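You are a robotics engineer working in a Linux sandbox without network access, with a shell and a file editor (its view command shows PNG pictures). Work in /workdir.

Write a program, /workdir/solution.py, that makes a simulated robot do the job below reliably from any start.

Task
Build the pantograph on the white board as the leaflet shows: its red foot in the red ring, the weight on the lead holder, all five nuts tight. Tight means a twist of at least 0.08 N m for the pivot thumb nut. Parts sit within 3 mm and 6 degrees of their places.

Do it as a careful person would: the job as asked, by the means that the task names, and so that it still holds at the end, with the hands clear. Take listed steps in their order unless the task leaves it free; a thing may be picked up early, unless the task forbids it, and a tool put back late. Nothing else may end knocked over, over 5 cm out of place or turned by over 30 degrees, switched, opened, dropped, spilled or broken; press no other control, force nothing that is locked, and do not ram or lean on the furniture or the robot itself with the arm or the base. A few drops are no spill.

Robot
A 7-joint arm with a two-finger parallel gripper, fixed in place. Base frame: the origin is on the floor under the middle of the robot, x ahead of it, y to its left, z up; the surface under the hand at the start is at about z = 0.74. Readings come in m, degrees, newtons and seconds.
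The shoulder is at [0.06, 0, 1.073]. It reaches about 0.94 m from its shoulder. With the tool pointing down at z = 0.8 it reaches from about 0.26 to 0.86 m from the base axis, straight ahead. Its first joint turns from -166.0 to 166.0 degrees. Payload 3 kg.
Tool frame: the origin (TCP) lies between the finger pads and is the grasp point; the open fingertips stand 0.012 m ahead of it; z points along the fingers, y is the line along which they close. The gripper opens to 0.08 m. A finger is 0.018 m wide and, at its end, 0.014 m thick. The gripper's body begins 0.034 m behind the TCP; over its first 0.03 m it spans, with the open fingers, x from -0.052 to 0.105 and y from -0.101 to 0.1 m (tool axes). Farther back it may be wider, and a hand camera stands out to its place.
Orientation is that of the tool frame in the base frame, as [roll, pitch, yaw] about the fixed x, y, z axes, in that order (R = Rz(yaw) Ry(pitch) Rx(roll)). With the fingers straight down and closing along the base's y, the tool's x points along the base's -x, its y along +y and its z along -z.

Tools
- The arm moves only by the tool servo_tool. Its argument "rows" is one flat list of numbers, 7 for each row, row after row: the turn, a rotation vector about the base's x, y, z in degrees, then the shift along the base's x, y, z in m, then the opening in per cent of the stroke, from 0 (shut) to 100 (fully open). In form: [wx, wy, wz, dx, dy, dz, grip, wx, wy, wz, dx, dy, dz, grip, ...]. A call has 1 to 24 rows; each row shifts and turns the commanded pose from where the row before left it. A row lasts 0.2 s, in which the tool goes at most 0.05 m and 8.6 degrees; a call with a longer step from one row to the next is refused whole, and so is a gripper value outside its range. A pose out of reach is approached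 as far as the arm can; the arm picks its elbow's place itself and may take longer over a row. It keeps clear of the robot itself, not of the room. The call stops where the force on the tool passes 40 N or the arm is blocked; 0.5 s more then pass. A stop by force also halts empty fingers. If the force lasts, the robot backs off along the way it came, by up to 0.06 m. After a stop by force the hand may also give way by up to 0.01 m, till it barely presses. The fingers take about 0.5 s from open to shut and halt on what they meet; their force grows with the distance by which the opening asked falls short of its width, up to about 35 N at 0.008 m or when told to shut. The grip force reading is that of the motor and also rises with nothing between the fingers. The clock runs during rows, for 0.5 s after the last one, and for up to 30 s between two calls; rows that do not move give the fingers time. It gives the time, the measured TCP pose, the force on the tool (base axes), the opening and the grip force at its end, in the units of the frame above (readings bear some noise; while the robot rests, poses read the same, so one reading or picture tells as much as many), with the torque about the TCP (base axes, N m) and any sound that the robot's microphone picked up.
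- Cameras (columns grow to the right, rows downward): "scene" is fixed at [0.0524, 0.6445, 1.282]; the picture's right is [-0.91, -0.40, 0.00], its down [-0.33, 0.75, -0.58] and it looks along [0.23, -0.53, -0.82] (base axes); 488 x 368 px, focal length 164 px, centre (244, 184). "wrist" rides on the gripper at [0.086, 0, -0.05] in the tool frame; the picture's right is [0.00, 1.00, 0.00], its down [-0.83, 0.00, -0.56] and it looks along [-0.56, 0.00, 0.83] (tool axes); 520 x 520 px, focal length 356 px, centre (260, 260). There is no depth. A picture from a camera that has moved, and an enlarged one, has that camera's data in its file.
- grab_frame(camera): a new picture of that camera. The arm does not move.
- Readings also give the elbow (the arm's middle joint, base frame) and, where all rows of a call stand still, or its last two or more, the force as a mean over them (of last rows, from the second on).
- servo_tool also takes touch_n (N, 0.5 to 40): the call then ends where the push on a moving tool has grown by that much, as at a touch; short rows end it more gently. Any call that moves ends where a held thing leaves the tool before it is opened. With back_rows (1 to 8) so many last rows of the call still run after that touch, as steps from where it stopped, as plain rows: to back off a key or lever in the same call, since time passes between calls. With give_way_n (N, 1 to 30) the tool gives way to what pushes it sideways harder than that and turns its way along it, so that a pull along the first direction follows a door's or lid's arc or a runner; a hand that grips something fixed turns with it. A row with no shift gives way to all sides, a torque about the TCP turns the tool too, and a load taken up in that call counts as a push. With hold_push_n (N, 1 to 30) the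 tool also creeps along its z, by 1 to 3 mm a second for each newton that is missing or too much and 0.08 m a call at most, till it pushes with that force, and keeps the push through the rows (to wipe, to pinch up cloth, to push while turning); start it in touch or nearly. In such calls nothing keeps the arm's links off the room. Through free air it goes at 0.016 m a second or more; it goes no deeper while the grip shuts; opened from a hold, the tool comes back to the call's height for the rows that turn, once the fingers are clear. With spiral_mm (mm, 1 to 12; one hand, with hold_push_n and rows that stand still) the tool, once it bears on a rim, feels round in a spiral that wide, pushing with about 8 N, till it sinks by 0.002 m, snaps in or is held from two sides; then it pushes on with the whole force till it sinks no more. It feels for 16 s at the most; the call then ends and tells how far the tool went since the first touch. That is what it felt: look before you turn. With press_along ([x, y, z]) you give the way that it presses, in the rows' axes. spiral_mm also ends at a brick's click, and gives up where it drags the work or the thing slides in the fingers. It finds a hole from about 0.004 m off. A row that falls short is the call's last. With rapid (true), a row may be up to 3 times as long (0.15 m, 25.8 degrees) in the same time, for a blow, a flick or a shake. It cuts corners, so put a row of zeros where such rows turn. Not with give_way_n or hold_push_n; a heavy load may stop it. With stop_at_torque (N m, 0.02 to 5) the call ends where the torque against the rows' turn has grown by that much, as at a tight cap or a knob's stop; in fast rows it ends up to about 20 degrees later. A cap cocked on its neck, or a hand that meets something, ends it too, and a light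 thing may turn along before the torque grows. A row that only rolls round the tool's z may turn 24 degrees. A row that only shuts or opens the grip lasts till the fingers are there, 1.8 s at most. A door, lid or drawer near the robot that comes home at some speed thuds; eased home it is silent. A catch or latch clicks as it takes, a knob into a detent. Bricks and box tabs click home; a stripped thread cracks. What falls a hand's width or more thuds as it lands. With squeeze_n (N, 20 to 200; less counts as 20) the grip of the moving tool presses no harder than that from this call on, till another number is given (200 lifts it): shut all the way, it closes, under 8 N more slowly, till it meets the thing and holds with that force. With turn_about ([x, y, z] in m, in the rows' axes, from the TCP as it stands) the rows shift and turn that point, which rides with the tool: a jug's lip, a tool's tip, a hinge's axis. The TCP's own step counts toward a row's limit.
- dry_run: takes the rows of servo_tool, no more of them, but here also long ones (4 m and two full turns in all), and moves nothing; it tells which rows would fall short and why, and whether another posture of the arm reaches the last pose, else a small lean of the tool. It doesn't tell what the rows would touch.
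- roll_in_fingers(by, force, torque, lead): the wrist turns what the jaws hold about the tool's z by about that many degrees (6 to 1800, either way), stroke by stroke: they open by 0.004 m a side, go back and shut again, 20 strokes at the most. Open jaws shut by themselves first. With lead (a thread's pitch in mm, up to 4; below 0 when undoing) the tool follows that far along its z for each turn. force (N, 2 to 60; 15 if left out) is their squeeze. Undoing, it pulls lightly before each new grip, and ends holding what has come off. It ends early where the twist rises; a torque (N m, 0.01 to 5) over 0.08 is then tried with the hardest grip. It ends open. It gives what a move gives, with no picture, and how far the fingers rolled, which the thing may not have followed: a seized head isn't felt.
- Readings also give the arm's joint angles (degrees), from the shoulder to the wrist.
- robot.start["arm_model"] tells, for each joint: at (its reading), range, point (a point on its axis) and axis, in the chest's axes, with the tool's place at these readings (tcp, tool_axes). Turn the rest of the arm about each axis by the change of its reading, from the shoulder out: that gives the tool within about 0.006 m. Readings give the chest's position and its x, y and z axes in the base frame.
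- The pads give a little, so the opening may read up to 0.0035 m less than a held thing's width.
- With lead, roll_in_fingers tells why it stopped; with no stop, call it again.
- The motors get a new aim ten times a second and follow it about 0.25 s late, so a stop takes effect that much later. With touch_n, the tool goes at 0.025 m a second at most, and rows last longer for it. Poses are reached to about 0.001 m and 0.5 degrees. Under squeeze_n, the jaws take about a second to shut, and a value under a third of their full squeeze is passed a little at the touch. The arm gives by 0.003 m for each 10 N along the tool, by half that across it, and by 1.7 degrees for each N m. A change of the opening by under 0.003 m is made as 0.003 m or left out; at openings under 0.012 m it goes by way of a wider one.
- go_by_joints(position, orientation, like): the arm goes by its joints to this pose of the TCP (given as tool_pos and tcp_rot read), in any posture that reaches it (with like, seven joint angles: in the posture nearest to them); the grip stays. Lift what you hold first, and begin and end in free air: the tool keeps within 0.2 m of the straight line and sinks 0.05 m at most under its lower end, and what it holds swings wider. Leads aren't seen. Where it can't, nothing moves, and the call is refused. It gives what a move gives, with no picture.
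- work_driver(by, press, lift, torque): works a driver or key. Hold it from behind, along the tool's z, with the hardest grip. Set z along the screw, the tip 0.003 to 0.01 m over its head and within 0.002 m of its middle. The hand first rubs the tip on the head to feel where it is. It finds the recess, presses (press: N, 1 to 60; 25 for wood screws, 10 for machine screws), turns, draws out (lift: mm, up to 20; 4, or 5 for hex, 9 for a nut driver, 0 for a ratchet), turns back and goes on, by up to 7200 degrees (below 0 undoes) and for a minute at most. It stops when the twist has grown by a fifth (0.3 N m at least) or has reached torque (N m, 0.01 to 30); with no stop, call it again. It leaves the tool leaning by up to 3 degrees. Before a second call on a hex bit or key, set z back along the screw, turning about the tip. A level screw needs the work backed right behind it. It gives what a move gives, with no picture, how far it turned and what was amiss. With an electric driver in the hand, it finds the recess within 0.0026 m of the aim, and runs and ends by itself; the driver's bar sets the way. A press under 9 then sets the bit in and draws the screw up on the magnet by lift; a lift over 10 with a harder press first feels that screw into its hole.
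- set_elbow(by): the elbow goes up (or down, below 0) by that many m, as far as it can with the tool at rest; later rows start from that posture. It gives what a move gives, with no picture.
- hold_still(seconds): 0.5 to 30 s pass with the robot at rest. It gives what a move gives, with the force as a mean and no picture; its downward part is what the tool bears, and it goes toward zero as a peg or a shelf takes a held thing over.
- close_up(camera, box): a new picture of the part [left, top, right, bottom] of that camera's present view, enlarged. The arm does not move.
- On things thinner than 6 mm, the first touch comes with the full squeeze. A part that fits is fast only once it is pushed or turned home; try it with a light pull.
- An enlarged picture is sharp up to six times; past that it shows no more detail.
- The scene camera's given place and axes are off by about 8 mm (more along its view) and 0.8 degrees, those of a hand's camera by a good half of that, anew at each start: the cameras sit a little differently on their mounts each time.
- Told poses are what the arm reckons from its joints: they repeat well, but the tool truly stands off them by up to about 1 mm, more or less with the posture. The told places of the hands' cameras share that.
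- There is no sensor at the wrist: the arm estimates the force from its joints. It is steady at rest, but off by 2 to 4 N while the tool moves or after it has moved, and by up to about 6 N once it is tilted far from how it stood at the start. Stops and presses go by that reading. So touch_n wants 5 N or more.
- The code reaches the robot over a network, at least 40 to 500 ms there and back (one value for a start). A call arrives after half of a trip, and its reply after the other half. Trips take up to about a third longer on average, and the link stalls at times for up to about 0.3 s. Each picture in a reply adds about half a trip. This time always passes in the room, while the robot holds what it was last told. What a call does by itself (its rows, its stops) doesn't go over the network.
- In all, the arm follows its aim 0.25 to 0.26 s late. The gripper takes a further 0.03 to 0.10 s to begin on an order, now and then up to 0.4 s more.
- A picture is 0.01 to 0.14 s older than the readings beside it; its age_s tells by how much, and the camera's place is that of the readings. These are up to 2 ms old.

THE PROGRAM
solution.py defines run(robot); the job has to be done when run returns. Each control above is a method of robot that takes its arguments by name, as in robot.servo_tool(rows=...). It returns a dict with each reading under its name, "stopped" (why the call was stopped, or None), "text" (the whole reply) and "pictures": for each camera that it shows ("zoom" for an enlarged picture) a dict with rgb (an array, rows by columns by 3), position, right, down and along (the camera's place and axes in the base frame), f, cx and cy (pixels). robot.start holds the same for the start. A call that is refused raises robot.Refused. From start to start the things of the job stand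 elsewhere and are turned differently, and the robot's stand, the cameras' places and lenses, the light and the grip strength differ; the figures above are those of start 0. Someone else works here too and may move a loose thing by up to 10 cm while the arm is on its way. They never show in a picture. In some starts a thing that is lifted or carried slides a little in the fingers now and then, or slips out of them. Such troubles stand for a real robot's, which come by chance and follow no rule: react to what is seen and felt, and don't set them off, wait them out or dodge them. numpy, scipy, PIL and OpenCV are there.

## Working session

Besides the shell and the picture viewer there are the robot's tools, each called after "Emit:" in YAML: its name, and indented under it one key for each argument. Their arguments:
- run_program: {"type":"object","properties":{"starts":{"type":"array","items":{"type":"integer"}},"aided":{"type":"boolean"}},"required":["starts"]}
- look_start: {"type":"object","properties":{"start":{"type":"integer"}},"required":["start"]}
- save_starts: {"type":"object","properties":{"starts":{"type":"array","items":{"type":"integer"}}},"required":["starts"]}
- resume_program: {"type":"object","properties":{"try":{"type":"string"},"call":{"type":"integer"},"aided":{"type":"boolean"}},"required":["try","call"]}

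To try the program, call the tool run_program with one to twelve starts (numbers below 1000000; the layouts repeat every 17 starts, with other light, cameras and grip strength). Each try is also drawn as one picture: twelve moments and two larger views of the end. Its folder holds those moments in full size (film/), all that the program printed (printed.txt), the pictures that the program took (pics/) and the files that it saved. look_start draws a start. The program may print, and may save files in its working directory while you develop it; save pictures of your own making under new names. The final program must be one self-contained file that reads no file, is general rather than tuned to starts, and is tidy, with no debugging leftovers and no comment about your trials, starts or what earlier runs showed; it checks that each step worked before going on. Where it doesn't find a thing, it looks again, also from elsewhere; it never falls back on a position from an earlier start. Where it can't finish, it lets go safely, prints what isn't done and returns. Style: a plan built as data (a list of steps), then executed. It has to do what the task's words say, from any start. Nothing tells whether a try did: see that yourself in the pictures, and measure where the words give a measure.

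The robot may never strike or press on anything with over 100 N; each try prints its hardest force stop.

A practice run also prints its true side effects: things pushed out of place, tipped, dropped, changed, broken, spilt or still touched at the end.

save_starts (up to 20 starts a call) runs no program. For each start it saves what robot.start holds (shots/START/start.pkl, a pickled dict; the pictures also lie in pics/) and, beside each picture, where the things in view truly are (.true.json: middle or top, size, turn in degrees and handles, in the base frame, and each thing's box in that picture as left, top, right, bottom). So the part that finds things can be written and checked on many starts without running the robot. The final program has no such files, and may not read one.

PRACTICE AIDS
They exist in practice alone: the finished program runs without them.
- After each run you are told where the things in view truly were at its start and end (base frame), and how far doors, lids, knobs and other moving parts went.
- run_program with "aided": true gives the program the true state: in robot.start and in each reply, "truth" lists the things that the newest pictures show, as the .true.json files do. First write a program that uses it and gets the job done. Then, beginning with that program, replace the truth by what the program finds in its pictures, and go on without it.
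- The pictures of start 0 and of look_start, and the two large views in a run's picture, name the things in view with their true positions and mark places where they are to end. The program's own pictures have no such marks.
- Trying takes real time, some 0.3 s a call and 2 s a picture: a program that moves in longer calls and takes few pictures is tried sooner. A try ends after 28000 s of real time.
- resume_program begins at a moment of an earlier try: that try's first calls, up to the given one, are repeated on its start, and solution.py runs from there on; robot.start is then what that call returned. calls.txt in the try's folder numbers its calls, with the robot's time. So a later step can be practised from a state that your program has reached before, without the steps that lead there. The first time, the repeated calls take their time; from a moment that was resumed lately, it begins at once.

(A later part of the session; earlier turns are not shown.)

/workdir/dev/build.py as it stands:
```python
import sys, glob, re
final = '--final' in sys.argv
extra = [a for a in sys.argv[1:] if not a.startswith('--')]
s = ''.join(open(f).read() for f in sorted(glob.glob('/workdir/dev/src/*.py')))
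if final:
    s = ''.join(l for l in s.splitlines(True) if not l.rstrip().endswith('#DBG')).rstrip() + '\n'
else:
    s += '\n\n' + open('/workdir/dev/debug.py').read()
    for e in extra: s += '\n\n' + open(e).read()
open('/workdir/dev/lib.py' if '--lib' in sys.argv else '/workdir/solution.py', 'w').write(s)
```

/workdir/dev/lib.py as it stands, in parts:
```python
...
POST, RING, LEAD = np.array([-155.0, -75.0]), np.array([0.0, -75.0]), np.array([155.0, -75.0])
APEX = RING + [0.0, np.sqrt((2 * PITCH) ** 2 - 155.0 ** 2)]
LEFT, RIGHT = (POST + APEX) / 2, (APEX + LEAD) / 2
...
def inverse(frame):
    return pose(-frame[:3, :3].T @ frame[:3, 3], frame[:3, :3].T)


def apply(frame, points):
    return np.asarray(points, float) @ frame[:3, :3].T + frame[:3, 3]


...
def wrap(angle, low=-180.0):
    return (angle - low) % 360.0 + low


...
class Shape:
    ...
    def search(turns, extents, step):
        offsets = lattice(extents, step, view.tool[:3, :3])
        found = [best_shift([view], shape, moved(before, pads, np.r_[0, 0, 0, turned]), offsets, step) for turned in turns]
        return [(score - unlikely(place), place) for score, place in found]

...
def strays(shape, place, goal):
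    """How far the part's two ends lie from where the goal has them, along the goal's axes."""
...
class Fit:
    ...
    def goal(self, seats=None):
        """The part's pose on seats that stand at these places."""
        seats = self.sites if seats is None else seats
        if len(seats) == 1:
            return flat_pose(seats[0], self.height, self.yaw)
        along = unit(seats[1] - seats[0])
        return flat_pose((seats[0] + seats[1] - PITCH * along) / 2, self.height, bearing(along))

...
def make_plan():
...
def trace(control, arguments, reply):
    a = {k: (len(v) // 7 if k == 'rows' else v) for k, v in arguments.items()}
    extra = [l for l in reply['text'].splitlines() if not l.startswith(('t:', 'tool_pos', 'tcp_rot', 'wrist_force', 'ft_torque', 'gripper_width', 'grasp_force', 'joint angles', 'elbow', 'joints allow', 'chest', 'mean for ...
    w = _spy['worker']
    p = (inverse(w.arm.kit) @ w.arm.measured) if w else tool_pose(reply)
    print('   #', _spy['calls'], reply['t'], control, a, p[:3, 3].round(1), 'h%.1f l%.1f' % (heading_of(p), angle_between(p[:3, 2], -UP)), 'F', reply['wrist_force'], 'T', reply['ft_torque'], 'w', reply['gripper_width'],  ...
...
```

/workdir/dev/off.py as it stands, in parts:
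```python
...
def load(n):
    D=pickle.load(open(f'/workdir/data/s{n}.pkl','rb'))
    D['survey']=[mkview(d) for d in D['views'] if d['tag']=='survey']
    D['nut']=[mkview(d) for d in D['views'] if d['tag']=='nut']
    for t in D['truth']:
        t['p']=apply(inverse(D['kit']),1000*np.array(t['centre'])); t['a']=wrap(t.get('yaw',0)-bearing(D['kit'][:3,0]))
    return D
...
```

Emit:
run_program:
  starts: [95,96,97,98,99,100,101,102,103,104,105,106]

```text
start 95: the program ran to its end; ended at 1621 s after 990 calls; force stops 0; side effects: none; picture: runs/034_start95/film.png
truly, at the start (base frame, m): long pale bar middle [0.368, 0.467, 0.765], turned 45.0 degrees; short pale bar middle [0.248, 0.436, 0.765], turned -118.0 degrees; nylon washer middle [0.283, 0.573, 0.759], turned -45.0 degrees; nylon washer middle [0.325, 0.615, 0.759], turned -45.0 degrees; long dark bar middle [0.722, 0.114, 0.769], turned 45.0 degrees; short dark bar middle [0.725, 0.025, 0.764], turned 45.0 degrees; lead holder middle [0.4, 0.59, 0.789], turned -45.0 degrees; ring weight middle [0.837, 0.161, 0.755], turned 131.0 degrees; pivot thumb nut middle [0.731, -0.049, 0.755], turned -110.0 degrees; pivot thumb nut middle [0.685, -0.099, 0.751], turned -50.0 degrees; pivot thumb nut middle [0.768, -0.018, 0.755], turned 136.0 degrees; pivot thumb nut middle [0.844, 0.105, 0.755], turned 15.0 degrees; pivot thumb nut middle [0.915, 0.132, 0.755], turned 81.0 degrees; white drawing board middle [0.544, 0.29, 0.764], turned -45.0 degrees; pantograph kit board middle [0.544, 0.29, 0.76], turned -45.0 degrees
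truly, at the end (base frame, m): long pale bar middle [0.503, 0.355, 0.775], turned 5.0 degrees; short pale bar middle [0.552, 0.24, 0.775], turned 5.0 degrees; long dark bar middle [0.612, 0.244, 0.777], turned -95.0 degrees; short dark bar middle [0.498, 0.295, 0.781], turned 85.0 degrees; lead holder middle [0.602, 0.126, 0.799], turned -60.0 degrees; ring weight middle [0.601, 0.126, 0.823], turned 162.0 degrees; pivot thumb nut middle [0.612, 0.245, 0.791], turned 111.0 degrees; pivot thumb nut middle [0.492, 0.236, 0.791], turned -42.0 degrees; pivot thumb nut middle [0.622, 0.365, 0.791], turned 42.0 degrees; pivot thumb nut middle [0.383, 0.345, 0.78], turned -102.0 degrees; pivot thumb nut middle [0.503, 0.355, 0.791], turned -73.0 degrees; white drawing board middle [0.545, 0.289, 0.764], turned -45.0 degrees; pantograph kit board middle [0.545, 0.289, 0.76], turned -45.0 degrees; pantograph leaflet middle [0.74, 0.553, 0.873], turned -51.0 degrees
short dark bar on the left and red studs: the short dark bar did not go onto the stud with its washer
nut tight on the left stud: the nut is not in the fingers
The pantograph is built.

start 96: the program ran to its end; ended at 1245 s after 866 calls; force stops 0; side effects: none; picture: runs/034_start96/film.png
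truly, at the start (base frame, m): long pale bar middle [0.302, 0.472, 0.765], turned 59.0 degrees; short pale bar middle [0.244, 0.506, 0.765], turned 45.0 degrees; long dark bar middle [0.687, 0.149, 0.769], turned 45.0 degrees; short dark bar middle [0.689, 0.06, 0.764], turned 45.0 degrees; ring weight middle [0.774, 0.139, 0.755], turned 43.0 degrees; pivot thumb nut middle [0.794, 0.19, 0.755], turned 97.0 degrees; pivot thumb nut middle [0.895, 0.151, 0.755], turned 123.0 degrees; white drawing board middle [0.509, 0.325, 0.764], turned -45.0 degrees; pantograph kit board middle [0.509, 0.325, 0.76], turned -45.0 degrees; pantograph leaflet middle [0.767, 0.549, 0.873], turned -39.0 degrees
truly, at the end (base frame, m): long pale bar middle [0.467, 0.391, 0.775], turned 5.0 degrees; short pale bar middle [0.516, 0.276, 0.775], turned 5.0 degrees; long dark bar middle [0.576, 0.281, 0.777], turned -95.0 degrees; short dark bar middle [0.461, 0.331, 0.781], turned 85.0 degrees; lead holder middle [0.567, 0.162, 0.799], turned -45.0 degrees; ring weight middle [0.567, 0.163, 0.823], turned 43.0 degrees; pivot thumb nut middle [0.456, 0.271, 0.791], turned -161.0 degrees; pivot thumb nut middle [0.576, 0.281, 0.791], turned 16.0 degrees; pivot thumb nut middle [0.586, 0.401, 0.791], turned 44.0 degrees; pivot thumb nut middle [0.467, 0.391, 0.791], turned 16.0 degrees; pivot thumb nut middle [0.347, 0.381, 0.78], turned -12.0 degrees; white drawing board middle [0.509, 0.325, 0.764], turned -45.0 degrees; pantograph kit board middle [0.509, 0.325, 0.76], turned -45.0 degrees; pantograph leaflet middle [0.767, 0.549, 0.873], turned -39.0 degrees
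The pantograph is built.

start 97: the program ran to its end; ended at 1379 s after 948 calls; force stops 0; side effects: none; picture: runs/034_start97/film.png
truly, at the start (base frame, m): long pale bar middle [0.226, 0.608, 0.765], turned 45.0 degrees; short pale bar middle [0.095, 0.563, 0.76], turned 24.0 degrees; nylon washer middle [0.057, 0.629, 0.759], turned -45.0 degrees; nylon washer middle [0.099, 0.672, 0.759], turned -45.0 degrees; nylon washer middle [0.141, 0.714, 0.759], turned -45.0 degrees; nylon washer middle [0.184, 0.757, 0.759], turned -45.0 degrees; long dark bar middle [0.581, 0.255, 0.769], turned 45.0 degrees; short dark bar middle [0.583, 0.166, 0.764], turned 45.0 degrees; lead holder middle [0.258, 0.732, 0.789], turned -45.0 degrees; ring weight middle [0.747, 0.316, 0.755], turned 126.0 degrees; pivot thumb nut middle [0.763, 0.231, 0.755], turned 59.0 degrees; pivot thumb nut middle [0.637, 0.257, 0.755], turned 146.0 degrees; pivot thumb nut middle [0.699, 0.218, 0.755], turned 125.0 degrees; white drawing board middle [0.403, 0.431, 0.764], turned -45.0 degrees; pantograph kit board middle [0.403, 0.431, 0.76], turned -45.0 degrees
truly, at the end (base frame, m): long pale bar middle [0.362, 0.498, 0.775], turned 5.0 degrees; short pale bar middle [0.411, 0.383, 0.775], turned 5.0 degrees; long dark bar middle [0.471, 0.387, 0.777], turned -95.0 degrees; short dark bar middle [0.357, 0.438, 0.781], turned 85.0 degrees; lead holder middle [0.46, 0.269, 0.799], turned -30.0 degrees; ring weight middle [0.459, 0.269, 0.823], turned 171.0 degrees; pivot thumb nut middle [0.362, 0.498, 0.791], turned -21.0 degrees; pivot thumb nut middle [0.471, 0.387, 0.791], turned 108.0 degrees; pivot thumb nut middle [0.481, 0.508, 0.791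], turned 34.0 degrees; pivot thumb nut middle [0.351, 0.378, 0.791], turned -131.0 degrees; pivot thumb nut middle [0.242, 0.488, 0.78], turned 45.0 degrees; white drawing board middle [0.404, 0.431, 0.764], turned -45.0 degrees; pantograph kit board middle [0.404, 0.431, 0.76], turned -45.0 degrees; pantograph leaflet middle [0.591, 0.658, 0.873], turned -43.0 degrees
The pantograph is built.

start 98: the program ran to its end; ended at 1602 s after 893 calls; force stops 0; side effects: none; picture: runs/034_start98/film.png
truly, at the start (base frame, m): long pale bar middle [0.262, 0.573, 0.765], turned 45.0 degrees; short pale bar middle [0.173, 0.576, 0.765], turned 45.0 degrees; nylon washer middle [0.092, 0.594, 0.759], turned -45.0 degrees; nylon washer middle [0.134, 0.636, 0.759], turned -45.0 degrees; nylon washer middle [0.177, 0.679, 0.759], turned -45.0 degrees; nylon washer middle [0.219, 0.721, 0.759], turned -45.0 degrees; long dark bar middle [0.616, 0.22, 0.769], turned 45.0 degrees; short dark bar middle [0.619, 0.131, 0.764], turned 45.0 degrees; lead holder middle [0.293, 0.697, 0.789], turned -45.0 degrees; ring weight middle [0.759, 0.256, 0.755], turned 0.0 degrees; pivot thumb nut middle [0.738, 0.188, 0.755], turned 50.0 degrees; pivot thumb nut middle [0.698, 0.153, 0.755], turned -75.0 degrees; pivot thumb nut middle [0.687, 0.22, 0.755], turned 180.0 degrees; pivot thumb nut middle [0.788, 0.194, 0.755], turned 51.0 degrees; white drawing board middle [0.438, 0.396, 0.764], turned -45.0 degrees; pantograph kit board middle [0.438, 0.396, 0.76], turned -45.0 degrees
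truly, at the end (base frame, m): long pale bar middle [0.395, 0.463, 0.775], turned 5.0 degrees; short pale bar middle [0.445, 0.348, 0.775], turned 5.0 degrees; long dark bar middle [0.505, 0.352, 0.777], turned -95.0 degrees; short dark bar middle [0.39, 0.403, 0.781], turned 85.0 degrees; lead holder middle [0.494, 0.234, 0.799], turned -60.0 degrees; ring weight middle [0.494, 0.235, 0.823], turned 15.0 degrees; pivot thumb nut middle [0.505, 0.353, 0.791], turned -12.0 degrees; pivot thumb nut middle [0.275, 0.453, 0.78], turned 13.0 degrees; pivot thumb nut middle [0.515, 0.473, 0.791], turned -148.0 degrees; pivot thumb nut middle [0.385, 0.343, 0.791], turned 56.0 degrees; pivot thumb nut middle [0.395, 0.463, 0.791], turned -45.0 degrees; white drawing board middle [0.438, 0.396, 0.764], turned -45.0 degrees; pantograph kit board middle [0.438, 0.396, 0.76], turned -45.0 degrees; pantograph leaflet middle [0.681, 0.631, 0.873], turned -53.0 degrees
washer on the left stud: the washer did not go onto the stud
The pantograph is built.

start 99: the program ran to its end; ended at 1355 s after 904 calls; force stops 0; side effects: none; picture: runs/034_start99/film.png
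truly, at the start (base frame, m): long pale bar middle [0.368, 0.467, 0.765], turned 45.0 degrees; short pale bar middle [0.325, 0.528, 0.765], turned 59.0 degrees; long dark bar middle [0.722, 0.114, 0.769], turned 45.0 degrees; short dark bar middle [0.725, 0.025, 0.764], turned 45.0 degrees; ring weight middle [0.868, 0.125, 0.755], turned 130.0 degrees; pivot thumb nut middle [0.699, -0.059, 0.755], turned 50.0 degrees; pivot thumb nut middle [0.849, 0.049, 0.755], turned 8.0 degrees; pivot thumb nut middle [0.788, 0.117, 0.755], turned -64.0 degrees; pivot thumb nut middle [0.795, 0.037, 0.755], turned 179.0 degrees; pivot thumb nut middle [0.757, -0.021, 0.755], turned 142.0 degrees; white drawing board middle [0.544, 0.29, 0.764], turned -45.0 degrees; pantograph kit board middle [0.544, 0.29, 0.76], turned -45.0 degrees
truly, at the end (base frame, m): long pale bar middle [0.503, 0.356, 0.775], turned 4.0 degrees; short pale bar middle [0.552, 0.241, 0.775], turned 4.0 degrees; long dark bar middle [0.611, 0.244, 0.777], turned -95.0 degrees; short dark bar middle [0.497, 0.296, 0.781], turned 85.0 degrees; lead holder middle [0.6, 0.125, 0.799], turned -60.0 degrees; ring weight middle [0.6, 0.125, 0.823], turned 158.0 degrees; pivot thumb nut middle [0.492, 0.236, 0.791], turned -45.0 degrees; pivot thumb nut middle [0.503, 0.356, 0.791], turned -131.0 degrees; pivot thumb nut middle [0.622, 0.365, 0.791], turned 169.0 degrees; pivot thumb nut middle [0.383, 0.347, 0.78], turned 123.0 degrees; pivot thumb nut middle [0.611, 0.245, 0.791], turned 47.0 degrees; white drawing board middle [0.545, 0.29, 0.764], turned -45.0 degrees; pantograph kit board middle [0.545, 0.29, 0.76], turned -45.0 degrees; pantograph leaflet middle [0.725, 0.58, 0.873], turned -39.0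 degrees
long pale bar on the post: the long pale bar is not in the fingers
long pale bar on the post: the long pale bar is not seated
The pantograph is built.

start 100: the program ran to its end; ended at 1712 s after 1123 calls; force stops 1, the hardest at 40 N; side effects: none; picture: runs/034_start100/film.png
truly, at the start (base frame, m): long pale bar middle [0.351, 0.519, 0.765], turned 46.0 degrees; short pale bar middle [0.084, 0.52, 0.756], turned 51.0 degrees; nylon washer middle [0.127, 0.488, 0.759], turned -45.0 degrees; nylon washer middle [0.17, 0.53, 0.759], turned -45.0 degrees; nylon washer middle [0.212, 0.573, 0.759], turned -45.0 degrees; nylon washer middle [0.254, 0.615, 0.759], turned -45.0 degrees; long dark bar middle [0.651, 0.114, 0.769], turned 45.0 degrees; short dark bar middle [0.654, 0.025, 0.764], turned 45.0 degrees; ring weight middle [0.728, 0.101, 0.755], turned -93.0 degrees; pivot thumb nut middle [0.583, -0.068, 0.748], turned -49.0 degrees; pivot thumb nut middle [0.703, -0.014, 0.755], turned -83.0 degrees; pivot thumb nut middle [0.749, 0.05, 0.755], turned -150.0 degrees; pivot thumb nut middle [0.815, 0.164, 0.755], turned 147.0 degrees; pivot thumb nut middle [0.831, 0.103, 0.755], turned -45.0 degrees; white drawing board middle [0.474, 0.29, 0.764], turned -45.0 degrees; pantograph kit board middle [0.474, 0.29, 0.76], turned -45.0 degrees
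truly, at the end (base frame, m): long pale bar middle [0.43, 0.356, 0.775], turned 5.0 degrees; short pale bar middle [0.48, 0.241, 0.775], turned 5.0 degrees; long dark bar middle [0.54, 0.246, 0.777], turned -94.0 degrees; short dark bar middle [0.425, 0.296, 0.781], turned 85.0 degrees; lead holder middle [0.531, 0.128, 0.799], turned -61.0 degrees; ring weight middle [0.532, 0.128, 0.823], turned -122.0 degrees; pivot thumb nut middle [0.54, 0.246, 0.791], turned 155.0 degrees; pivot thumb nut middle [0.311, 0.346, 0.78], turned 167.0 degrees; pivot thumb nut middle [0.55, 0.366, 0.791], turned 85.0 degrees; pivot thumb nut middle [0.42, 0.236, 0.791], turned -116.0 degrees; pivot thumb nut middle [0.43, 0.356, 0.791], turned -135.0 degrees; white drawing board middle [0.473, 0.29, 0.764], turned -45.0 degrees; pantograph kit board middle [0.474, 0.29, 0.76], turned -45.0 degrees; pantograph leaflet middle [0.707, 0.477, 0.873], turned -46.0 degrees
long dark bar on the top and right studs: the long dark bar is not seated
nut tight on the left stud: the nut is not in the fingers
nut tight on the left stud: the nut cannot be taken as it lies
nut tight on the top stud: the nut is not in the fingers
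The pantograph is built.

start 101: the program ran to its end; ended at 1305 s after 922 calls; force stops 0; side effects: none; picture: runs/034_start101/film.png
truly, at the start (base frame, m): long pale bar middle [0.297, 0.467, 0.765], turned 45.0 degrees; short pale bar middle [0.066, 0.477, 0.76], turned -30.0 degrees; nylon washer middle [0.127, 0.488, 0.759], turned -45.0 degrees; nylon washer middle [0.17, 0.53, 0.759], turned -45.0 degrees; nylon washer middle [0.212, 0.573, 0.759], turned -45.0 degrees; long dark bar middle [0.651, 0.114, 0.769], turned 45.0 degrees; short dark bar middle [0.654, 0.025, 0.764], turned 45.0 degrees; lead holder middle [0.329, 0.59, 0.789], turned -45.0 degrees; ring weight middle [0.819, 0.168, 0.755], turned -61.0 degrees; pivot thumb nut middle [0.532, -0.016, 0.751], turned 130.0 degrees; pivot thumb nut middle [0.704, -0.025, 0.755], turned -45.0 degrees; pivot thumb nut middle [0.733, 0.111, 0.755], turned -63.0 degrees; white drawing board middle [0.474, 0.29, 0.764], turned -45.0 degrees; pantograph kit board middle [0.474, 0.29, 0.76], turned -45.0 degrees
truly, at the end (base frame, m): long pale bar middle [0.431, 0.356, 0.775], turned 5.0 degrees; short pale bar middle [0.48, 0.241, 0.775], turned 5.0 degrees; long dark bar middle [0.54, 0.245, 0.777], turned -95.0 degrees; short dark bar middle [0.425, 0.296, 0.781], turned 85.0 degrees; lead holder middle [0.53, 0.127, 0.799], turned -60.0 degrees; ring weight middle [0.53, 0.127, 0.823], turned -62.0 degrees; pivot thumb nut middle [0.42, 0.236, 0.791], turned -130.0 degrees; pivot thumb nut middle [0.55, 0.366, 0.791], turned -139.0 degrees; pivot thumb nut middle [0.311, 0.346, 0.78], turned -84.0 degrees; pivot thumb nut middle [0.539, 0.246, 0.791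], turned 158.0 degrees; pivot thumb nut middle [0.431, 0.356, 0.791], turned -17.0 degrees; white drawing board middle [0.473, 0.29, 0.764], turned -45.0 degrees; pantograph kit board middle [0.473, 0.29, 0.76], turned -45.0 degrees; pantograph leaflet middle [0.687, 0.505, 0.873], turned -43.0 degrees
The pantograph is built.

start 102: the program ran to its end; ended at 1278 s after 845 calls; force stops 0; side effects: none; picture: runs/034_start102/film.png
truly, at the start (base frame, m): long pale bar middle [0.262, 0.573, 0.765], turned 45.0 degrees; short pale bar middle [0.124, 0.561, 0.765], turned -143.0 degrees; long dark bar middle [0.616, 0.22, 0.769], turned 45.0 degrees; short dark bar middle [0.619, 0.131, 0.764], turned 45.0 degrees; ring weight middle [0.729, 0.211, 0.755], turned 82.0 degrees; pivot thumb nut middle [0.655, 0.107, 0.755], turned 155.0 degrees; pivot thumb nut middle [0.608, 0.001, 0.755], turned -132.0 degrees; pivot thumb nut middle [0.705, 0.153, 0.755], turned 151.0 degrees; pivot thumb nut middle [0.772, 0.187, 0.755], turned -150.0 degrees; pivot thumb nut middle [0.722, 0.269, 0.755], turned 49.0 degrees; white drawing board middle [0.438, 0.396, 0.764], turned -45.0 degrees; pantograph kit board middle [0.438, 0.396, 0.76], turned -45.0 degrees; pantograph leaflet middle [0.628, 0.609, 0.873], turned -45.0 degrees
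truly, at the end (base frame, m): long pale bar middle [0.397, 0.462, 0.775], turned 5.0 degrees; short pale bar middle [0.446, 0.348, 0.775], turned 5.0 degrees; long dark bar middle [0.506, 0.352, 0.777], turned -95.0 degrees; short dark bar middle [0.392, 0.403, 0.781], turned 85.0 degrees; lead holder middle [0.496, 0.234, 0.799], turned -45.0 degrees; ring weight middle [0.496, 0.234, 0.823], turned 82.0 degrees; pivot thumb nut middle [0.386, 0.343, 0.791], turned 62.0 degrees; pivot thumb nut middle [0.506, 0.353, 0.791], turned 64.0 degrees; pivot thumb nut middle [0.277, 0.452, 0.78], turned 89.0 degrees; pivot thumb nut middle [0.516, 0.472, 0.791], turned 169.0 degrees; pivot thumb nut middle [0.397, 0.462, 0.791], turned -28.0 degrees; white drawing board middle [0.439, 0.396, 0.764], turned -45.0 degrees; pantograph kit board middle [0.439, 0.396, 0.76], turned -45.0 degrees; pantograph leaflet middle [0.628, 0.609, 0.873], turned -45.0 degrees
nut tight on the left stud: the nut is not in the fingers
The pantograph is built.

start 103: the program ran to its end; ended at 1396 s after 978 calls; force stops 0; side effects: none; picture: runs/034_start103/film.png
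truly, at the start (base frame, m): long pale bar middle [0.726, 0.156, 0.765], turned 0.0 degrees; short pale bar middle [0.58, 0.235, 0.765], turned 0.0 degrees; long dark bar middle [0.641, -0.33, 0.769], turned 0.0 degrees; short dark bar middle [0.58, -0.395, 0.764], turned 0.0 degrees; ring weight middle [0.778, -0.453, 0.755], turned -176.0 degrees; pivot thumb nut middle [0.557, -0.446, 0.755], turned -117.0 degrees; pivot thumb nut middle [0.479, -0.456, 0.755], turned 158.0 degrees; pivot thumb nut middle [0.608, -0.463, 0.755], turned 26.0 degrees; pivot thumb nut middle [0.763, -0.397, 0.755], turned 66.0 degrees; pivot thumb nut middle [0.683, -0.395, 0.755], turned 20.0 degrees
truly, at the end (base frame, m): long pale bar middle [0.657, -0.004, 0.775], turned -40.0 degrees; short pale bar middle [0.61, -0.12, 0.775], turned -40.0 degrees; long dark bar middle [0.655, -0.159, 0.777], turned -140.0 degrees; short dark bar middle [0.611, -0.042, 0.781], turned 40.0 degrees; lead holder middle [0.565, -0.235, 0.799], turned -90.0 degrees; ring weight middle [0.565, -0.235, 0.823], turned -130.0 degrees; pivot thumb nut middle [0.657, -0.004, 0.791], turned -168.0 degrees; pivot thumb nut middle [0.565, -0.081, 0.791], turned 140.0 degrees; pivot thumb nut middle [0.748, -0.082, 0.791], turned -99.0 degrees; pivot thumb nut middle [0.656, -0.158, 0.791], turned -58.0 degrees; pivot thumb nut middle [0.565, 0.074, 0.78], turned -91.0 degrees; white drawing board middle [0.64, -0.081, 0.764], turned -90.0 degrees; pantograph kit board middle [0.64, -0.081, 0.76], turned -90.0 degrees; pantograph leaflet middle [0.948, -0.093, 0.873], turned -90.0 degrees
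long dark bar on the top and right studs: the long dark bar is not seated
short dark bar on the left and red studs: the short dark bar did not go onto the stud with its washer
The pantograph is built.

start 104: the program ran to its end; ended at 2105 s after 1102 calls; force stops 0; side effects: none; picture: runs/034_start104/film.png
truly, at the start (base frame, m): long pale bar middle [0.262, 0.573, 0.765], turned 45.0 degrees; short pale bar middle [0.216, 0.586, 0.765], turned 43.0 degrees; nylon washer middle [0.177, 0.679, 0.759], turned -45.0 degrees; nylon washer middle [0.219, 0.721, 0.759], turned -45.0 degrees; long dark bar middle [0.616, 0.22, 0.769], turned 45.0 degrees; short dark bar middle [0.619, 0.131, 0.764], turned 45.0 degrees; lead holder middle [0.293, 0.697, 0.789], turned -45.0 degrees; ring weight middle [0.696, 0.146, 0.755], turned -159.0 degrees; pivot thumb nut middle [0.651, 0.096, 0.755], turned -81.0 degrees; pivot thumb nut middle [0.53, 0.035, 0.746], turned -38.0 degrees; pivot thumb nut middle [0.583, 0.029, 0.755], turned 44.0 degrees; pivot thumb nut middle [0.783, 0.185, 0.755], turned 137.0 degrees; pivot thumb nut middle [0.804, 0.241, 0.755], turned 106.0 degrees
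truly, at the end (base frame, m): long pale bar middle [0.397, 0.463, 0.775], turned 5.0 degrees; short pale bar middle [0.446, 0.347, 0.775], turned 5.0 degrees; long dark bar middle [0.505, 0.352, 0.777], turned -95.0 degrees; short dark bar middle [0.391, 0.403, 0.781], turned 85.0 degrees; lead holder middle [0.495, 0.234, 0.799], turned -45.0 degrees; ring weight middle [0.495, 0.234, 0.823], turned -129.0 degrees; pivot thumb nut middle [0.516, 0.473, 0.791], turned -150.0 degrees; pivot thumb nut middle [0.506, 0.352, 0.791], turned -131.0 degrees; pivot thumb nut middle [0.386, 0.343, 0.791], turned -101.0 degrees; pivot thumb nut middle [0.277, 0.453, 0.78], turned 45.0 degrees; pivot thumb nut middle [0.397, 0.463, 0.791], turned 32.0 degrees; white drawing board middle [0.439, 0.396, 0.764], turned -45.0 degrees; pantograph kit board middle [0.439, 0.396, 0.76], turned -45.0 degrees; pantograph leaflet middle [0.573, 0.696, 0.873], turned -51.0 degrees
washer on the right stud: the washer is not in the fingers
washer on the right stud: the fingers met something beside the washer
nut tight on the left stud: the nut is not in the fingers
nut tight on the red stud: the nut is not in the fingers
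The pantograph is built.

start 105: the program ran to its end; ended at 1319 s after 906 calls; force stops 0; side effects: none; picture: runs/034_start105/film.png
truly, at the start (base frame, m): long pale bar middle [0.291, 0.501, 0.765], turned -138.0 degrees; short pale bar middle [0.172, 0.513, 0.765], turned 39.0 degrees; nylon washer middle [0.127, 0.559, 0.759], turned -45.0 degrees; long dark bar middle [0.626, 0.166, 0.769], turned -141.0 degrees; short dark bar middle [0.654, 0.096, 0.764], turned 45.0 degrees; ring weight middle [0.767, 0.209, 0.755], turned -45.0 degrees; pivot thumb nut middle [0.744, 0.118, 0.755], turned 19.0 degrees; pivot thumb nut middle [0.74, 0.282, 0.755], turned 174.0 degrees; pivot thumb nut middle [0.802, 0.239, 0.755], turned -158.0 degrees; pivot thumb nut middle [0.618, -0.026, 0.751], turned 19.0 degrees; pivot thumb nut middle [0.728, 0.17, 0.755], turned -30.0 degrees; white drawing board middle [0.474, 0.361, 0.764], turned -45.0 degrees; pantograph kit board middle [0.474, 0.361, 0.76], turned -45.0 degrees
truly, at the end (base frame, m): long pale bar middle [0.432, 0.427, 0.775], turned 5.0 degrees; short pale bar middle [0.481, 0.312, 0.775], turned 5.0 degrees; long dark bar middle [0.542, 0.316, 0.777], turned -95.0 degrees; short dark bar middle [0.427, 0.367, 0.781], turned 85.0 degrees; lead holder middle [0.531, 0.198, 0.799], turned -60.0 degrees; ring weight middle [0.531, 0.198, 0.823], turned -7.0 degrees; pivot thumb nut middle [0.432, 0.427, 0.791], turned -78.0 degrees; pivot thumb nut middle [0.552, 0.437, 0.791], turned 94.0 degrees; pivot thumb nut middle [0.312, 0.417, 0.78], turned 106.0 degrees; pivot thumb nut middle [0.541, 0.317, 0.791], turned -116.0 degrees; pivot thumb nut middle [0.422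, 0.307, 0.791], turned -163.0 degrees; white drawing board middle [0.475, 0.36, 0.764], turned -45.0 degrees; pantograph kit board middle [0.474, 0.361, 0.76], turned -45.0 degrees; pantograph leaflet middle [0.669, 0.615, 0.873], turned -48.0 degrees
The pantograph is built.

start 106: the program ran to its end; ended at 1454 s after 958 calls; force stops 0; side effects: none; picture: runs/034_start106/film.png
truly, at the start (base frame, m): long pale bar middle [0.191, 0.502, 0.765], turned 45.0 degrees; short pale bar middle [0.081, 0.476, 0.765], turned -154.0 degrees; nylon washer middle [0.021, 0.523, 0.759], turned -45.0 degrees; nylon washer middle [0.064, 0.566, 0.759], turned -45.0 degrees; nylon washer middle [0.106, 0.608, 0.759], turned -45.0 degrees; nylon washer middle [0.148, 0.651, 0.759], turned -45.0 degrees; long dark bar middle [0.545, 0.149, 0.769], turned 45.0 degrees; short dark bar middle [0.548, 0.06, 0.764], turned 45.0 degrees; lead holder middle [0.223, 0.626, 0.789], turned -45.0 degrees; ring weight middle [0.606, 0.043, 0.755], turned 103.0 degrees; pivot thumb nut middle [0.726, 0.172, 0.755], turned 14.0 degrees; pivot thumb nut middle [0.658, 0.101, 0.755], turned -56.0 degrees; pivot thumb nut middle [0.635, 0.137, 0.755], turned 139.0 degrees; white drawing board middle [0.368, 0.325, 0.764], turned -45.0 degrees; pantograph kit board middle [0.368, 0.325, 0.76], turned -45.0 degrees
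truly, at the end (base frame, m): long pale bar middle [0.326, 0.391, 0.775], turned 4.0 degrees; short pale bar middle [0.375, 0.277, 0.775], turned 5.0 degrees; long dark bar middle [0.435, 0.281, 0.777], turned -95.0 degrees; short dark bar middle [0.321, 0.331, 0.781], turned 85.0 degrees; lead holder middle [0.426, 0.163, 0.799], turned -71.0 degrees; ring weight middle [0.426, 0.163, 0.823], turned 72.0 degrees; pivot thumb nut middle [0.326, 0.391, 0.791], turned -142.0 degrees; pivot thumb nut middle [0.445, 0.401, 0.791], turned -66.0 degrees; pivot thumb nut middle [0.206, 0.382, 0.78], turned -168.0 degrees; pivot thumb nut middle [0.315, 0.272, 0.791], turned 78.0 degrees; pivot thumb nut middle [0.435, 0.282, 0.791], turned 18.0 degrees; white drawing board middle [0.368, 0.325, 0.764], turned -45.0 degrees; pantograph kit board middle [0.368, 0.325, 0.76], turned -45.0 degrees; pantograph leaflet middle [0.596, 0.55, 0.873], turned -42.0 degrees
long dark bar on the top and right studs: the long dark bar is not seated
nut tight on the red stud: the nut is not in the fingers
lead holder in the sleeve: the lead holder is not in the fingers
The pantograph is built.
```

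```bash
cd /workdir; ls runs/034_start100 | head; ls runs/034_start100/film | head -20; grep -n -i 'stop' runs/034_start100/calls.txt | head -5; for s in 83 84 87 88 89 90 91 92 93 94; do echo -n "$s: "; grep -E '^TIGHT' runs/033_start$s/trace.txt | sed 's/.*turn //' | tr '\n' ' '; echo; done
```

```text
calls.txt
film
film.png
pics
printed.txt
solution.py
00_0s.png
01_41s.png
02_120s.png
03_185s.png
04_287s.png
05_393s.png
06_605s.png
07_831s.png
08_1023s.png
09_1199s.png
10_1475s.png
11_1712s.png
83: 79.0 -126.0 53.0 163.0 149.0 
84: -83.0 -4.0 -141.0 156.0 -133.0 
87: 54.0 25.0 -104.0 -120.0 -162.0 
88: 121.0 -150.0 92.0 -113.0 -120.0 
89: -167.0 -69.0 31.0 71.0 -152.0 
90: -151.0 121.0 56.0 128.0 -2.0 
91: -89.0 -13.0 -26.0 -90.0 -16.0 
92: -177.0 -29.0 -14.0 172.0 108.0 
93: -127.0 163.0 88.0 -43.0 -131.0 
94: 2.0 -136.0 -28.0 -95.0 -129.0 
```

View /workdir/runs/034_start100/film.png

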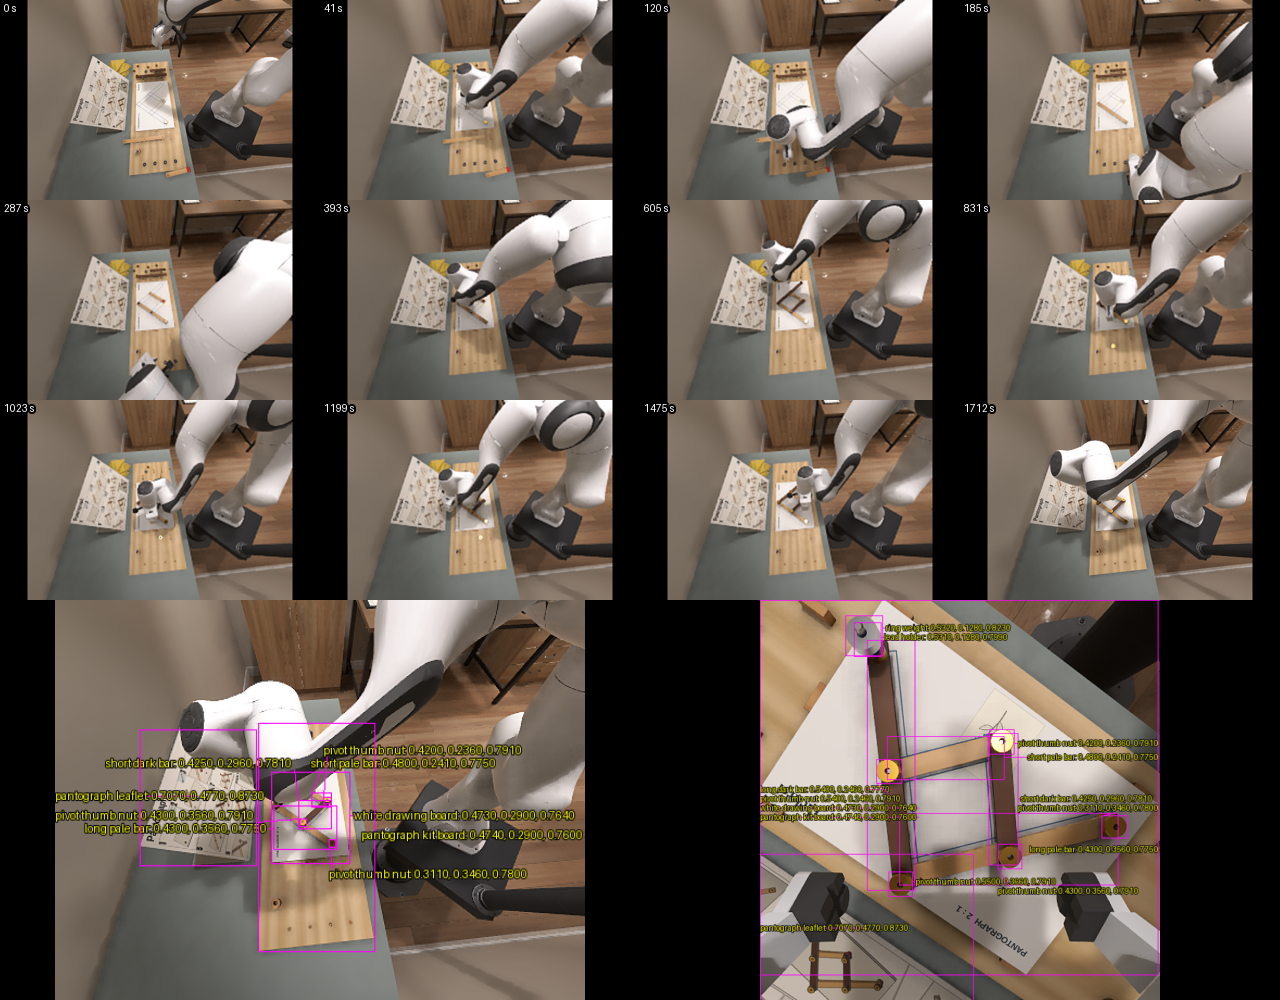

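```bash
cd /workdir; python3 dev/build.py --lib; cat > tmp/n1.py <<'EOF'
import sys, pickle, glob, re
sys.path.insert(0,'/workdir/dev')
from lib import *
sites = dict(post=(POST,None), left=(LEFT,'long pale bar'), top=(APEX,'long pale bar'), right=(RIGHT,'short pale bar'), red=(RING,'short pale bar'))
res = {k: [] for k in sites}
for d in sorted(glob.glob('/workdir/runs/033_start*')):
    lines = open(d+'/trace.txt').read().splitlines()
    n, tight, step = 0, {}, None
    for l in lines:
        if re.match(r'\d\d\d ', l): n = int(l[:3])
        if l.startswith('STEP nut'): step = l.split()[5]
        if l.startswith('TIGHT'): tight[step] = n
    recs = {int(f[-7:-4]): pickle.load(open(f,'rb')) for f in glob.glob(d+'/r*.pkl')}
    out = []
    for k,(xy,bar) in sites.items():
        seq = []
        for i in sorted(recs):
            if i <= tight[k]: continue
            r = recs[i]
            nuts = [t for t in r['truth'] if t['name']=='pivot thumb nut' and np.linalg.norm(apply(inverse(r['kit']),1000*np.array(t['centre']))[:2]-xy)<10]
            b = [t for t in r['truth'] if t['name']==bar] if bar else [dict(yaw=0)]
            if nuts and b: seq.append(nuts[0]['yaw']-b[0]['yaw'])
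        if len(seq)>1:
            res[k].append(wrap(seq[-1]-seq[0])); out.append((k, len(seq), wrap(seq[-1]-seq[0])))
    print(d[-7:], out)
print({k:(round(np.mean(v),2), len(v)) for k,v in res.items()})
EOF
python3 tmp/n1.py; md5sum solution.py
```

```text
start83 [('post', 41, 0.0), ('left', 42, -1.0), ('top', 42, 0.0), ('right', 42, -1.0), ('red', 41, 0.0)]
start84 [('post', 31, 0.0), ('left', 31, -1.0), ('top', 83, -1.0), ('right', 31, 1.0), ('red', 42, 0.0)]
start87 [('post', 41, 0.0), ('left', 41, -1.0), ('top', 97, -1.0), ('right', 74, 0.0), ('red', 41, 0.0)]
start88 [('post', 61, 0.0), ('left', 62, 0.0), ('top', 67, 0.0), ('right', 39, 0.0), ('red', 40, 1.0)]
start89 [('post', 31, 0.0), ('left', 103, 0.0), ('top', 31, -1.0), ('right', 32, -1.0), ('red', 30, 0.0)]
start90 [('post', 140, 0.0), ('left', 117, -1.0), ('top', 96, -1.0), ('right', 73, -1.0), ('red', 40, -1.0)]
start91 [('post', 135, 0.0), ('left', 113, 0.0), ('top', 94, 0.0), ('right', 71, 0.0), ('red', 42, -1.0)]
start92 [('post', 30, 0.0), ('left', 30, -1.0), ('top', 31, 0.0), ('right', 32, 0.0), ('red', 31, 0.0)]
start93 [('post', 31, 0.0), ('left', 30, -1.0), ('top', 30, -1.0), ('right', 32, 0.0), ('red', 31, -1.0)]
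start94 [('post', 30, 0.0), ('left', 29, 0.0), ('top', 86, 0.0), ('right', 29, 0.0), ('red', 42, 0.0)]
{'post': (np.float64(0.0), 10), 'left': (np.float64(-0.6), 10), 'top': (np.float64(-0.5), 10), 'right': (np.float64(-0.2), 10), 'red': (np.float64(-0.2), 10)}
55f289af104b683ab207ecf12f5da3dd  solution.py
```

```bash
cd /workdir; cat > tmp/judge.py <<'EOF'
import numpy as np
# true end positions (mm) from the run's reply: board, holder, weight, nuts
D = {
95:((545,289),(602,126),(601,126),[(612,245),(492,236),(622,365),(383,345),(503,355)]),
96:((509,325),(567,162),(567,163),[(456,271),(576,281),(586,401),(467,391),(347,381)]),
97:((404,431),(460,269),(459,269),[(362,498),(471,387),(481,508),(351,378),(242,488)]),
98:((438,396),(494,234),(494,235),[(505,353),(275,453),(515,473),(385,343),(395,463)]),
99:((545,290),(600,125),(600,125),[(492,236),(503,356),(622,365),(383,347),(611,245)]),
100:((473,290),(531,128),(532,128),[(540,246),(311,346),(550,366),(420,236),(430,356)]),
101:((473,290),(530,127),(530,127),[(420,236),(550,366),(311,346),(539,246),(431,356)]),
102:((439,396),(496,234),(496,234),[(386,343),(506,353),(277,452),(516,472),(397,462)]),
103:((640,-81),(565,-235),(565,-235),[(657,-4),(565,-81),(748,-82),(656,-158),(565,74)]),
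104:((439,396),(495,234),(495,234),[(516,473),(506,352),(386,343),(277,453),(397,463)]),
105:((475,360),(531,198),(531,198),[(432,427),(552,437),(312,417),(541,317),(422,307)]),
106:((368,325),(426,163),(426,163),[(326,391),(445,401),(206,382),(315,272),(435,282)])}
K = np.array([(-155,-75),(-77.5,16.6),(0,108.2),(77.5,16.6),(0,-75),(155,-75)])
for s,(b,h,w,n) in D.items():
    a=np.radians(-90 if s%17==1 else -45); R=np.array([[np.cos(a),-np.sin(a)],[np.sin(a),np.cos(a)]])
    G=K@R.T+b
    print(s, 'holder %.1f weight %.1f'%(np.linalg.norm(G[5]-h),np.linalg.norm(G[5]-w)), 'worst nut %.1f'%max(min(np.linalg.norm(g-np.array(p)) for p in n) for g in G[:5]))
EOF
python3 tmp/judge.py; head -3 runs/034_start100/calls.txt | cut -c1-200
```

```text
95 holder 0.6 weight 0.7 worst nut 1.2
96 holder 1.5 weight 1.6 worst nut 1.2
97 holder 0.9 weight 1.7 worst nut 1.2
98 holder 0.9 weight 1.7 worst nut 0.7
99 holder 2.8 weight 2.8 worst nut 2.0
100 holder 1.6 weight 2.5 worst nut 1.0
101 holder 0.6 weight 0.6 worst nut 1.2
102 holder 0.8 weight 0.8 worst nut 1.2
103 holder 1.0 weight 1.0 worst nut 1.0
104 holder 0.9 weight 0.9 worst nut 1.2
105 holder 0.9 weight 0.9 worst nut 0.7
106 holder 1.6 weight 1.6 worst nut 1.2
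1 0.8 s servo_tool
2 1.0 s grab_frame
3 4.5 s servo_tool
```

```bash
cd /workdir; cat > tmp/n2.py <<'EOF'
import sys, pickle, glob, re
sys.path.insert(0,'/workdir/dev')
from lib import *
plan = {s.shape.name: s for s in make_plan() if isinstance(s, Fit)}
for d in sorted(glob.glob('/workdir/runs/033_start*')):
    lines = open(d+'/trace.txt').read().splitlines()
    on = False; row = []
    print(d[-7:])
    for l in lines:
        if l.startswith('STEP bars straight'): on = True
        if not on: continue
        if l.startswith('STEP everything'): print('   --')
        m = re.match(r'(\d\d\d) review (long pale bar|short pale bar|long dark bar|short dark bar|lead holder|weight) ', l)
        if m:
            r = pickle.load(open(f'{d}/r{m[1]}.pkl','rb')); st = plan[m[2]]
            s = strays(st.shape, r['place'], st.goal())
            e = re.search(r'ERR \[([^\]]*)\]', l)
            row.append(''.join(w[0] for w in m[2].split()[:2]) + (' x%4.1f y%4.1f,%4.1f' % (s[:,0].mean(), s[0,1], s[1,1]) if st.shape.slabs else ' %4.1f,%4.1f' % tuple(apply(r['place'], st.shape.middle)[:2]-LEAD)))
        if l.startswith('aside'): print('   ', ' | '.join(row)); row = []
EOF
python3 tmp/n2.py
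```

```text
start83
    lp x 0.5 y-0.1,-4.5 | sp x 0.2 y-0.9,-4.8 | ld x 3.8 y 1.5,-1.9 | sd x 1.1 y 1.8, 0.2
    lp x 0.7 y 0.1, 0.9 | sp x-0.2 y-0.5, 0.1 | ld x-1.1 y 0.7,-1.2 | sd x 0.1 y 0.9, 1.0
   --
    lp x 0.7 y 0.7, 0.4 | sp x-0.1 y-0.0,-0.1 | ld x 0.8 y 0.9,-1.6 | sd x 0.2 y 1.3, 1.0 | lh -0.5,-0.3 | w -0.3,-0.3
    lp x 0.7 y 1.1, 0.1 | sp x-0.4 y 0.1,-0.3 | ld x 0.8 y 0.4,-0.1 | sd x-0.3 y 1.0, 0.9 | lh -0.2, 0.2 | w -0.2, 0.3
start84
    lp x 0.2 y 1.0,-3.8 | sp x 0.5 y-0.8,-4.3 | ld x 4.0 y 1.3,-0.4 | sd x-0.2 y 1.3,-0.5
    lp x 0.1 y 0.7, 0.8 | sp x-0.6 y 0.2, 0.0 | ld x-0.3 y-0.1,-0.5 | sd x-0.3 y 0.5,-0.0
   --
    lp x-0.2 y 0.6, 0.6 | sp x-1.1 y-0.0,-0.3 | ld x-0.3 y 0.2,-0.4 | sd x-0.3 y 0.7, 0.1 | lh -1.3, 0.3 | w -1.6, 0.7
start87
    lp x 1.1 y 0.4,-5.2 | sp x-1.2 y-1.1,-5.2 | ld x 5.6 y 0.8,-0.9 | sd x 0.1 y 1.4,-0.3
    lp x 1.1 y 0.4,-0.6 | sp x-1.2 y-0.7,-1.2 | ld x 1.8 y 0.0,-0.6 | sd x-0.1 y 1.5,-0.1
    lp x 1.0 y 0.6, 0.4 | sp x-1.0 y 0.0,-0.8 | ld x-0.1 y-0.6,-0.2 | sd x-0.1 y-0.4,-0.4
   --
    lp x 1.0 y 0.6, 0.2 | sp x-1.0 y-0.2,-0.7 | ld x 1.0 y-0.7, 0.2 | sd x-0.1 y-0.4,-0.4 | lh  1.3, 0.7 | w  1.1, 1.0
start88
    lp x 0.2 y 0.5,-4.7 | sp x-0.1 y-1.4,-5.3 | ld x 5.4 y 1.5,-1.1 | sd x 0.6 y 1.1,-0.5
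    lp x 0.2 y 0.3, 2.8 | sp x 0.5 y 0.7, 0.8 | ld x-1.7 y 0.2,-0.8 | sd x-0.4 y 0.9, 0.1
    lp x 0.3 y-0.4,-0.1 | sp x-0.3 y 0.6,-0.3 | ld x 0.7 y 0.5,-0.5 | sd x-0.3 y 0.9,-0.2
   --
    lp x 0.0 y-0.5,-0.1 | sp x 0.1 y 0.4,-0.6 | ld x 0.7 y 0.5,-0.5 | sd x 0.6 y 0.5,-0.1 | lh -0.8, 1.6 | w -1.0, 1.9
start89
    lp x 0.6 y 0.7,-4.7 | sp x-0.2 y-1.1,-5.7 | ld x 5.5 y 1.9,-1.1 | sd x-1.0 y 0.9,-0.3
    lp x 0.2 y 0.5,-0.4 | sp x-0.2 y 0.4,-0.7 | ld x 0.6 y 0.8,-0.8 | sd x-0.3 y 0.8,-0.1
   --
    lp x 0.4 y 0.7,-0.2 | sp x-0.7 y-1.2, 0.3 | ld x 0.1 y 0.7,-0.6 | sd x-0.3 y 0.8,-0.0 | lh -1.4,-0.4 | w  1.2,-1.1
start90
    lp x 0.1 y 0.5,-4.4 | sp x-0.8 y-0.9,-5.1 | ld x 1.9 y 1.7,-1.1 | sd x 0.4 y 1.4,-0.7
    lp x 0.1 y 0.4,-1.0 | sp x-0.4 y-0.6,-2.2 | ld x 2.5 y 1.2,-1.4 | sd x 0.6 y 1.2,-0.7
    lp x 0.1 y 0.3,-0.4 | sp x-0.5 y 0.5, 0.3 | ld x 1.5 y 0.5,-1.0 | sd x 0.6 y 0.6,-0.7
   --
    lp x 0.1 y 0.4,-0.2 | sp x-0.6 y 0.4, 0.1 | ld x 1.6 y 1.0,-0.7 | sd x 0.7 y 0.9,-0.7 | lh  0.1,-0.7 | w -0.2,-0.0
start91
    lp x 0.6 y 0.6,-5.0 | sp x-0.9 y-1.3,-5.5 | ld x 6.6 y 1.7,-0.7 | sd x 1.0 y 1.4,-0.3
    lp x 0.1 y 0.1, 1.1 | sp x-0.5 y-0.8,-0.3 | ld x 0.4 y 0.3,-0.2 | sd x 0.3 y 0.5, 0.2
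   --
    lp x 0.6 y 0.3, 0.9 | sp x-0.4 y-0.1,-0.1 | ld x 0.6 y 0.5,-0.0 | sd x-0.4 y 1.1, 0.7 | lh -0.5, 0.6 | w -0.4, 0.8
start92
    lp x 0.2 y 0.2,-4.5 | sp x 0.4 y-1.2,-5.6 | ld x 6.0 y 1.9, 0.2 | sd x-0.0 y 1.4, 0.0
    lp x 0.2 y 0.7, 0.6 | sp x 0.2 y 0.3,-0.3 | ld x-0.2 y 0.5, 0.6 | sd x-0.2 y 0.9, 0.4
   --
    lp x 0.4 y 0.8, 0.6 | sp x 0.3 y 0.2, 0.3 | ld x-0.4 y 0.5, 0.8 | sd x-0.2 y 0.9, 0.4 | lh  0.6, 1.8 | w  0.8, 1.7
start93
    lp x 0.6 y 0.6,-4.5 | sp x-0.8 y-1.2,-5.3 | ld x 4.7 y 1.1,-0.5 | sd x 0.6 y 1.5,-0.0
    lp x 0.6 y 0.5, 0.9 | sp x-0.5 y-0.6,-0.2 | ld x-0.7 y-0.0,-0.3 | sd x 0.3 y 0.4, 0.3
   --
    lp x 0.3 y 0.5, 0.9 | sp x-0.1 y 0.1,-0.1 | ld x 0.0 y 0.1,-0.3 | sd x 0.3 y 0.5,-0.0 | lh -0.0, 0.6 | w  0.2, 0.8
start94
    lp x 0.1 y 0.7,-4.9 | sp x-0.2 y-1.1,-5.5 | ld x 5.9 y 1.7,-1.2 | sd x 0.8 y 1.1,-0.1
    lp x 0.1 y 0.5,-0.1 | sp x-0.0 y-0.3,-1.2 | ld x 0.9 y 0.6,-0.9 | sd x 0.0 y 0.8, 0.5
   --
    lp x-0.0 y 0.7, 0.1 | sp x-0.2 y-0.8,-1.2 | ld x 1.4 y 0.6,-0.7 | sd x 0.4 y 0.5, 0.4 | lh  0.1,-0.2 | w  0.1, 0.1
```

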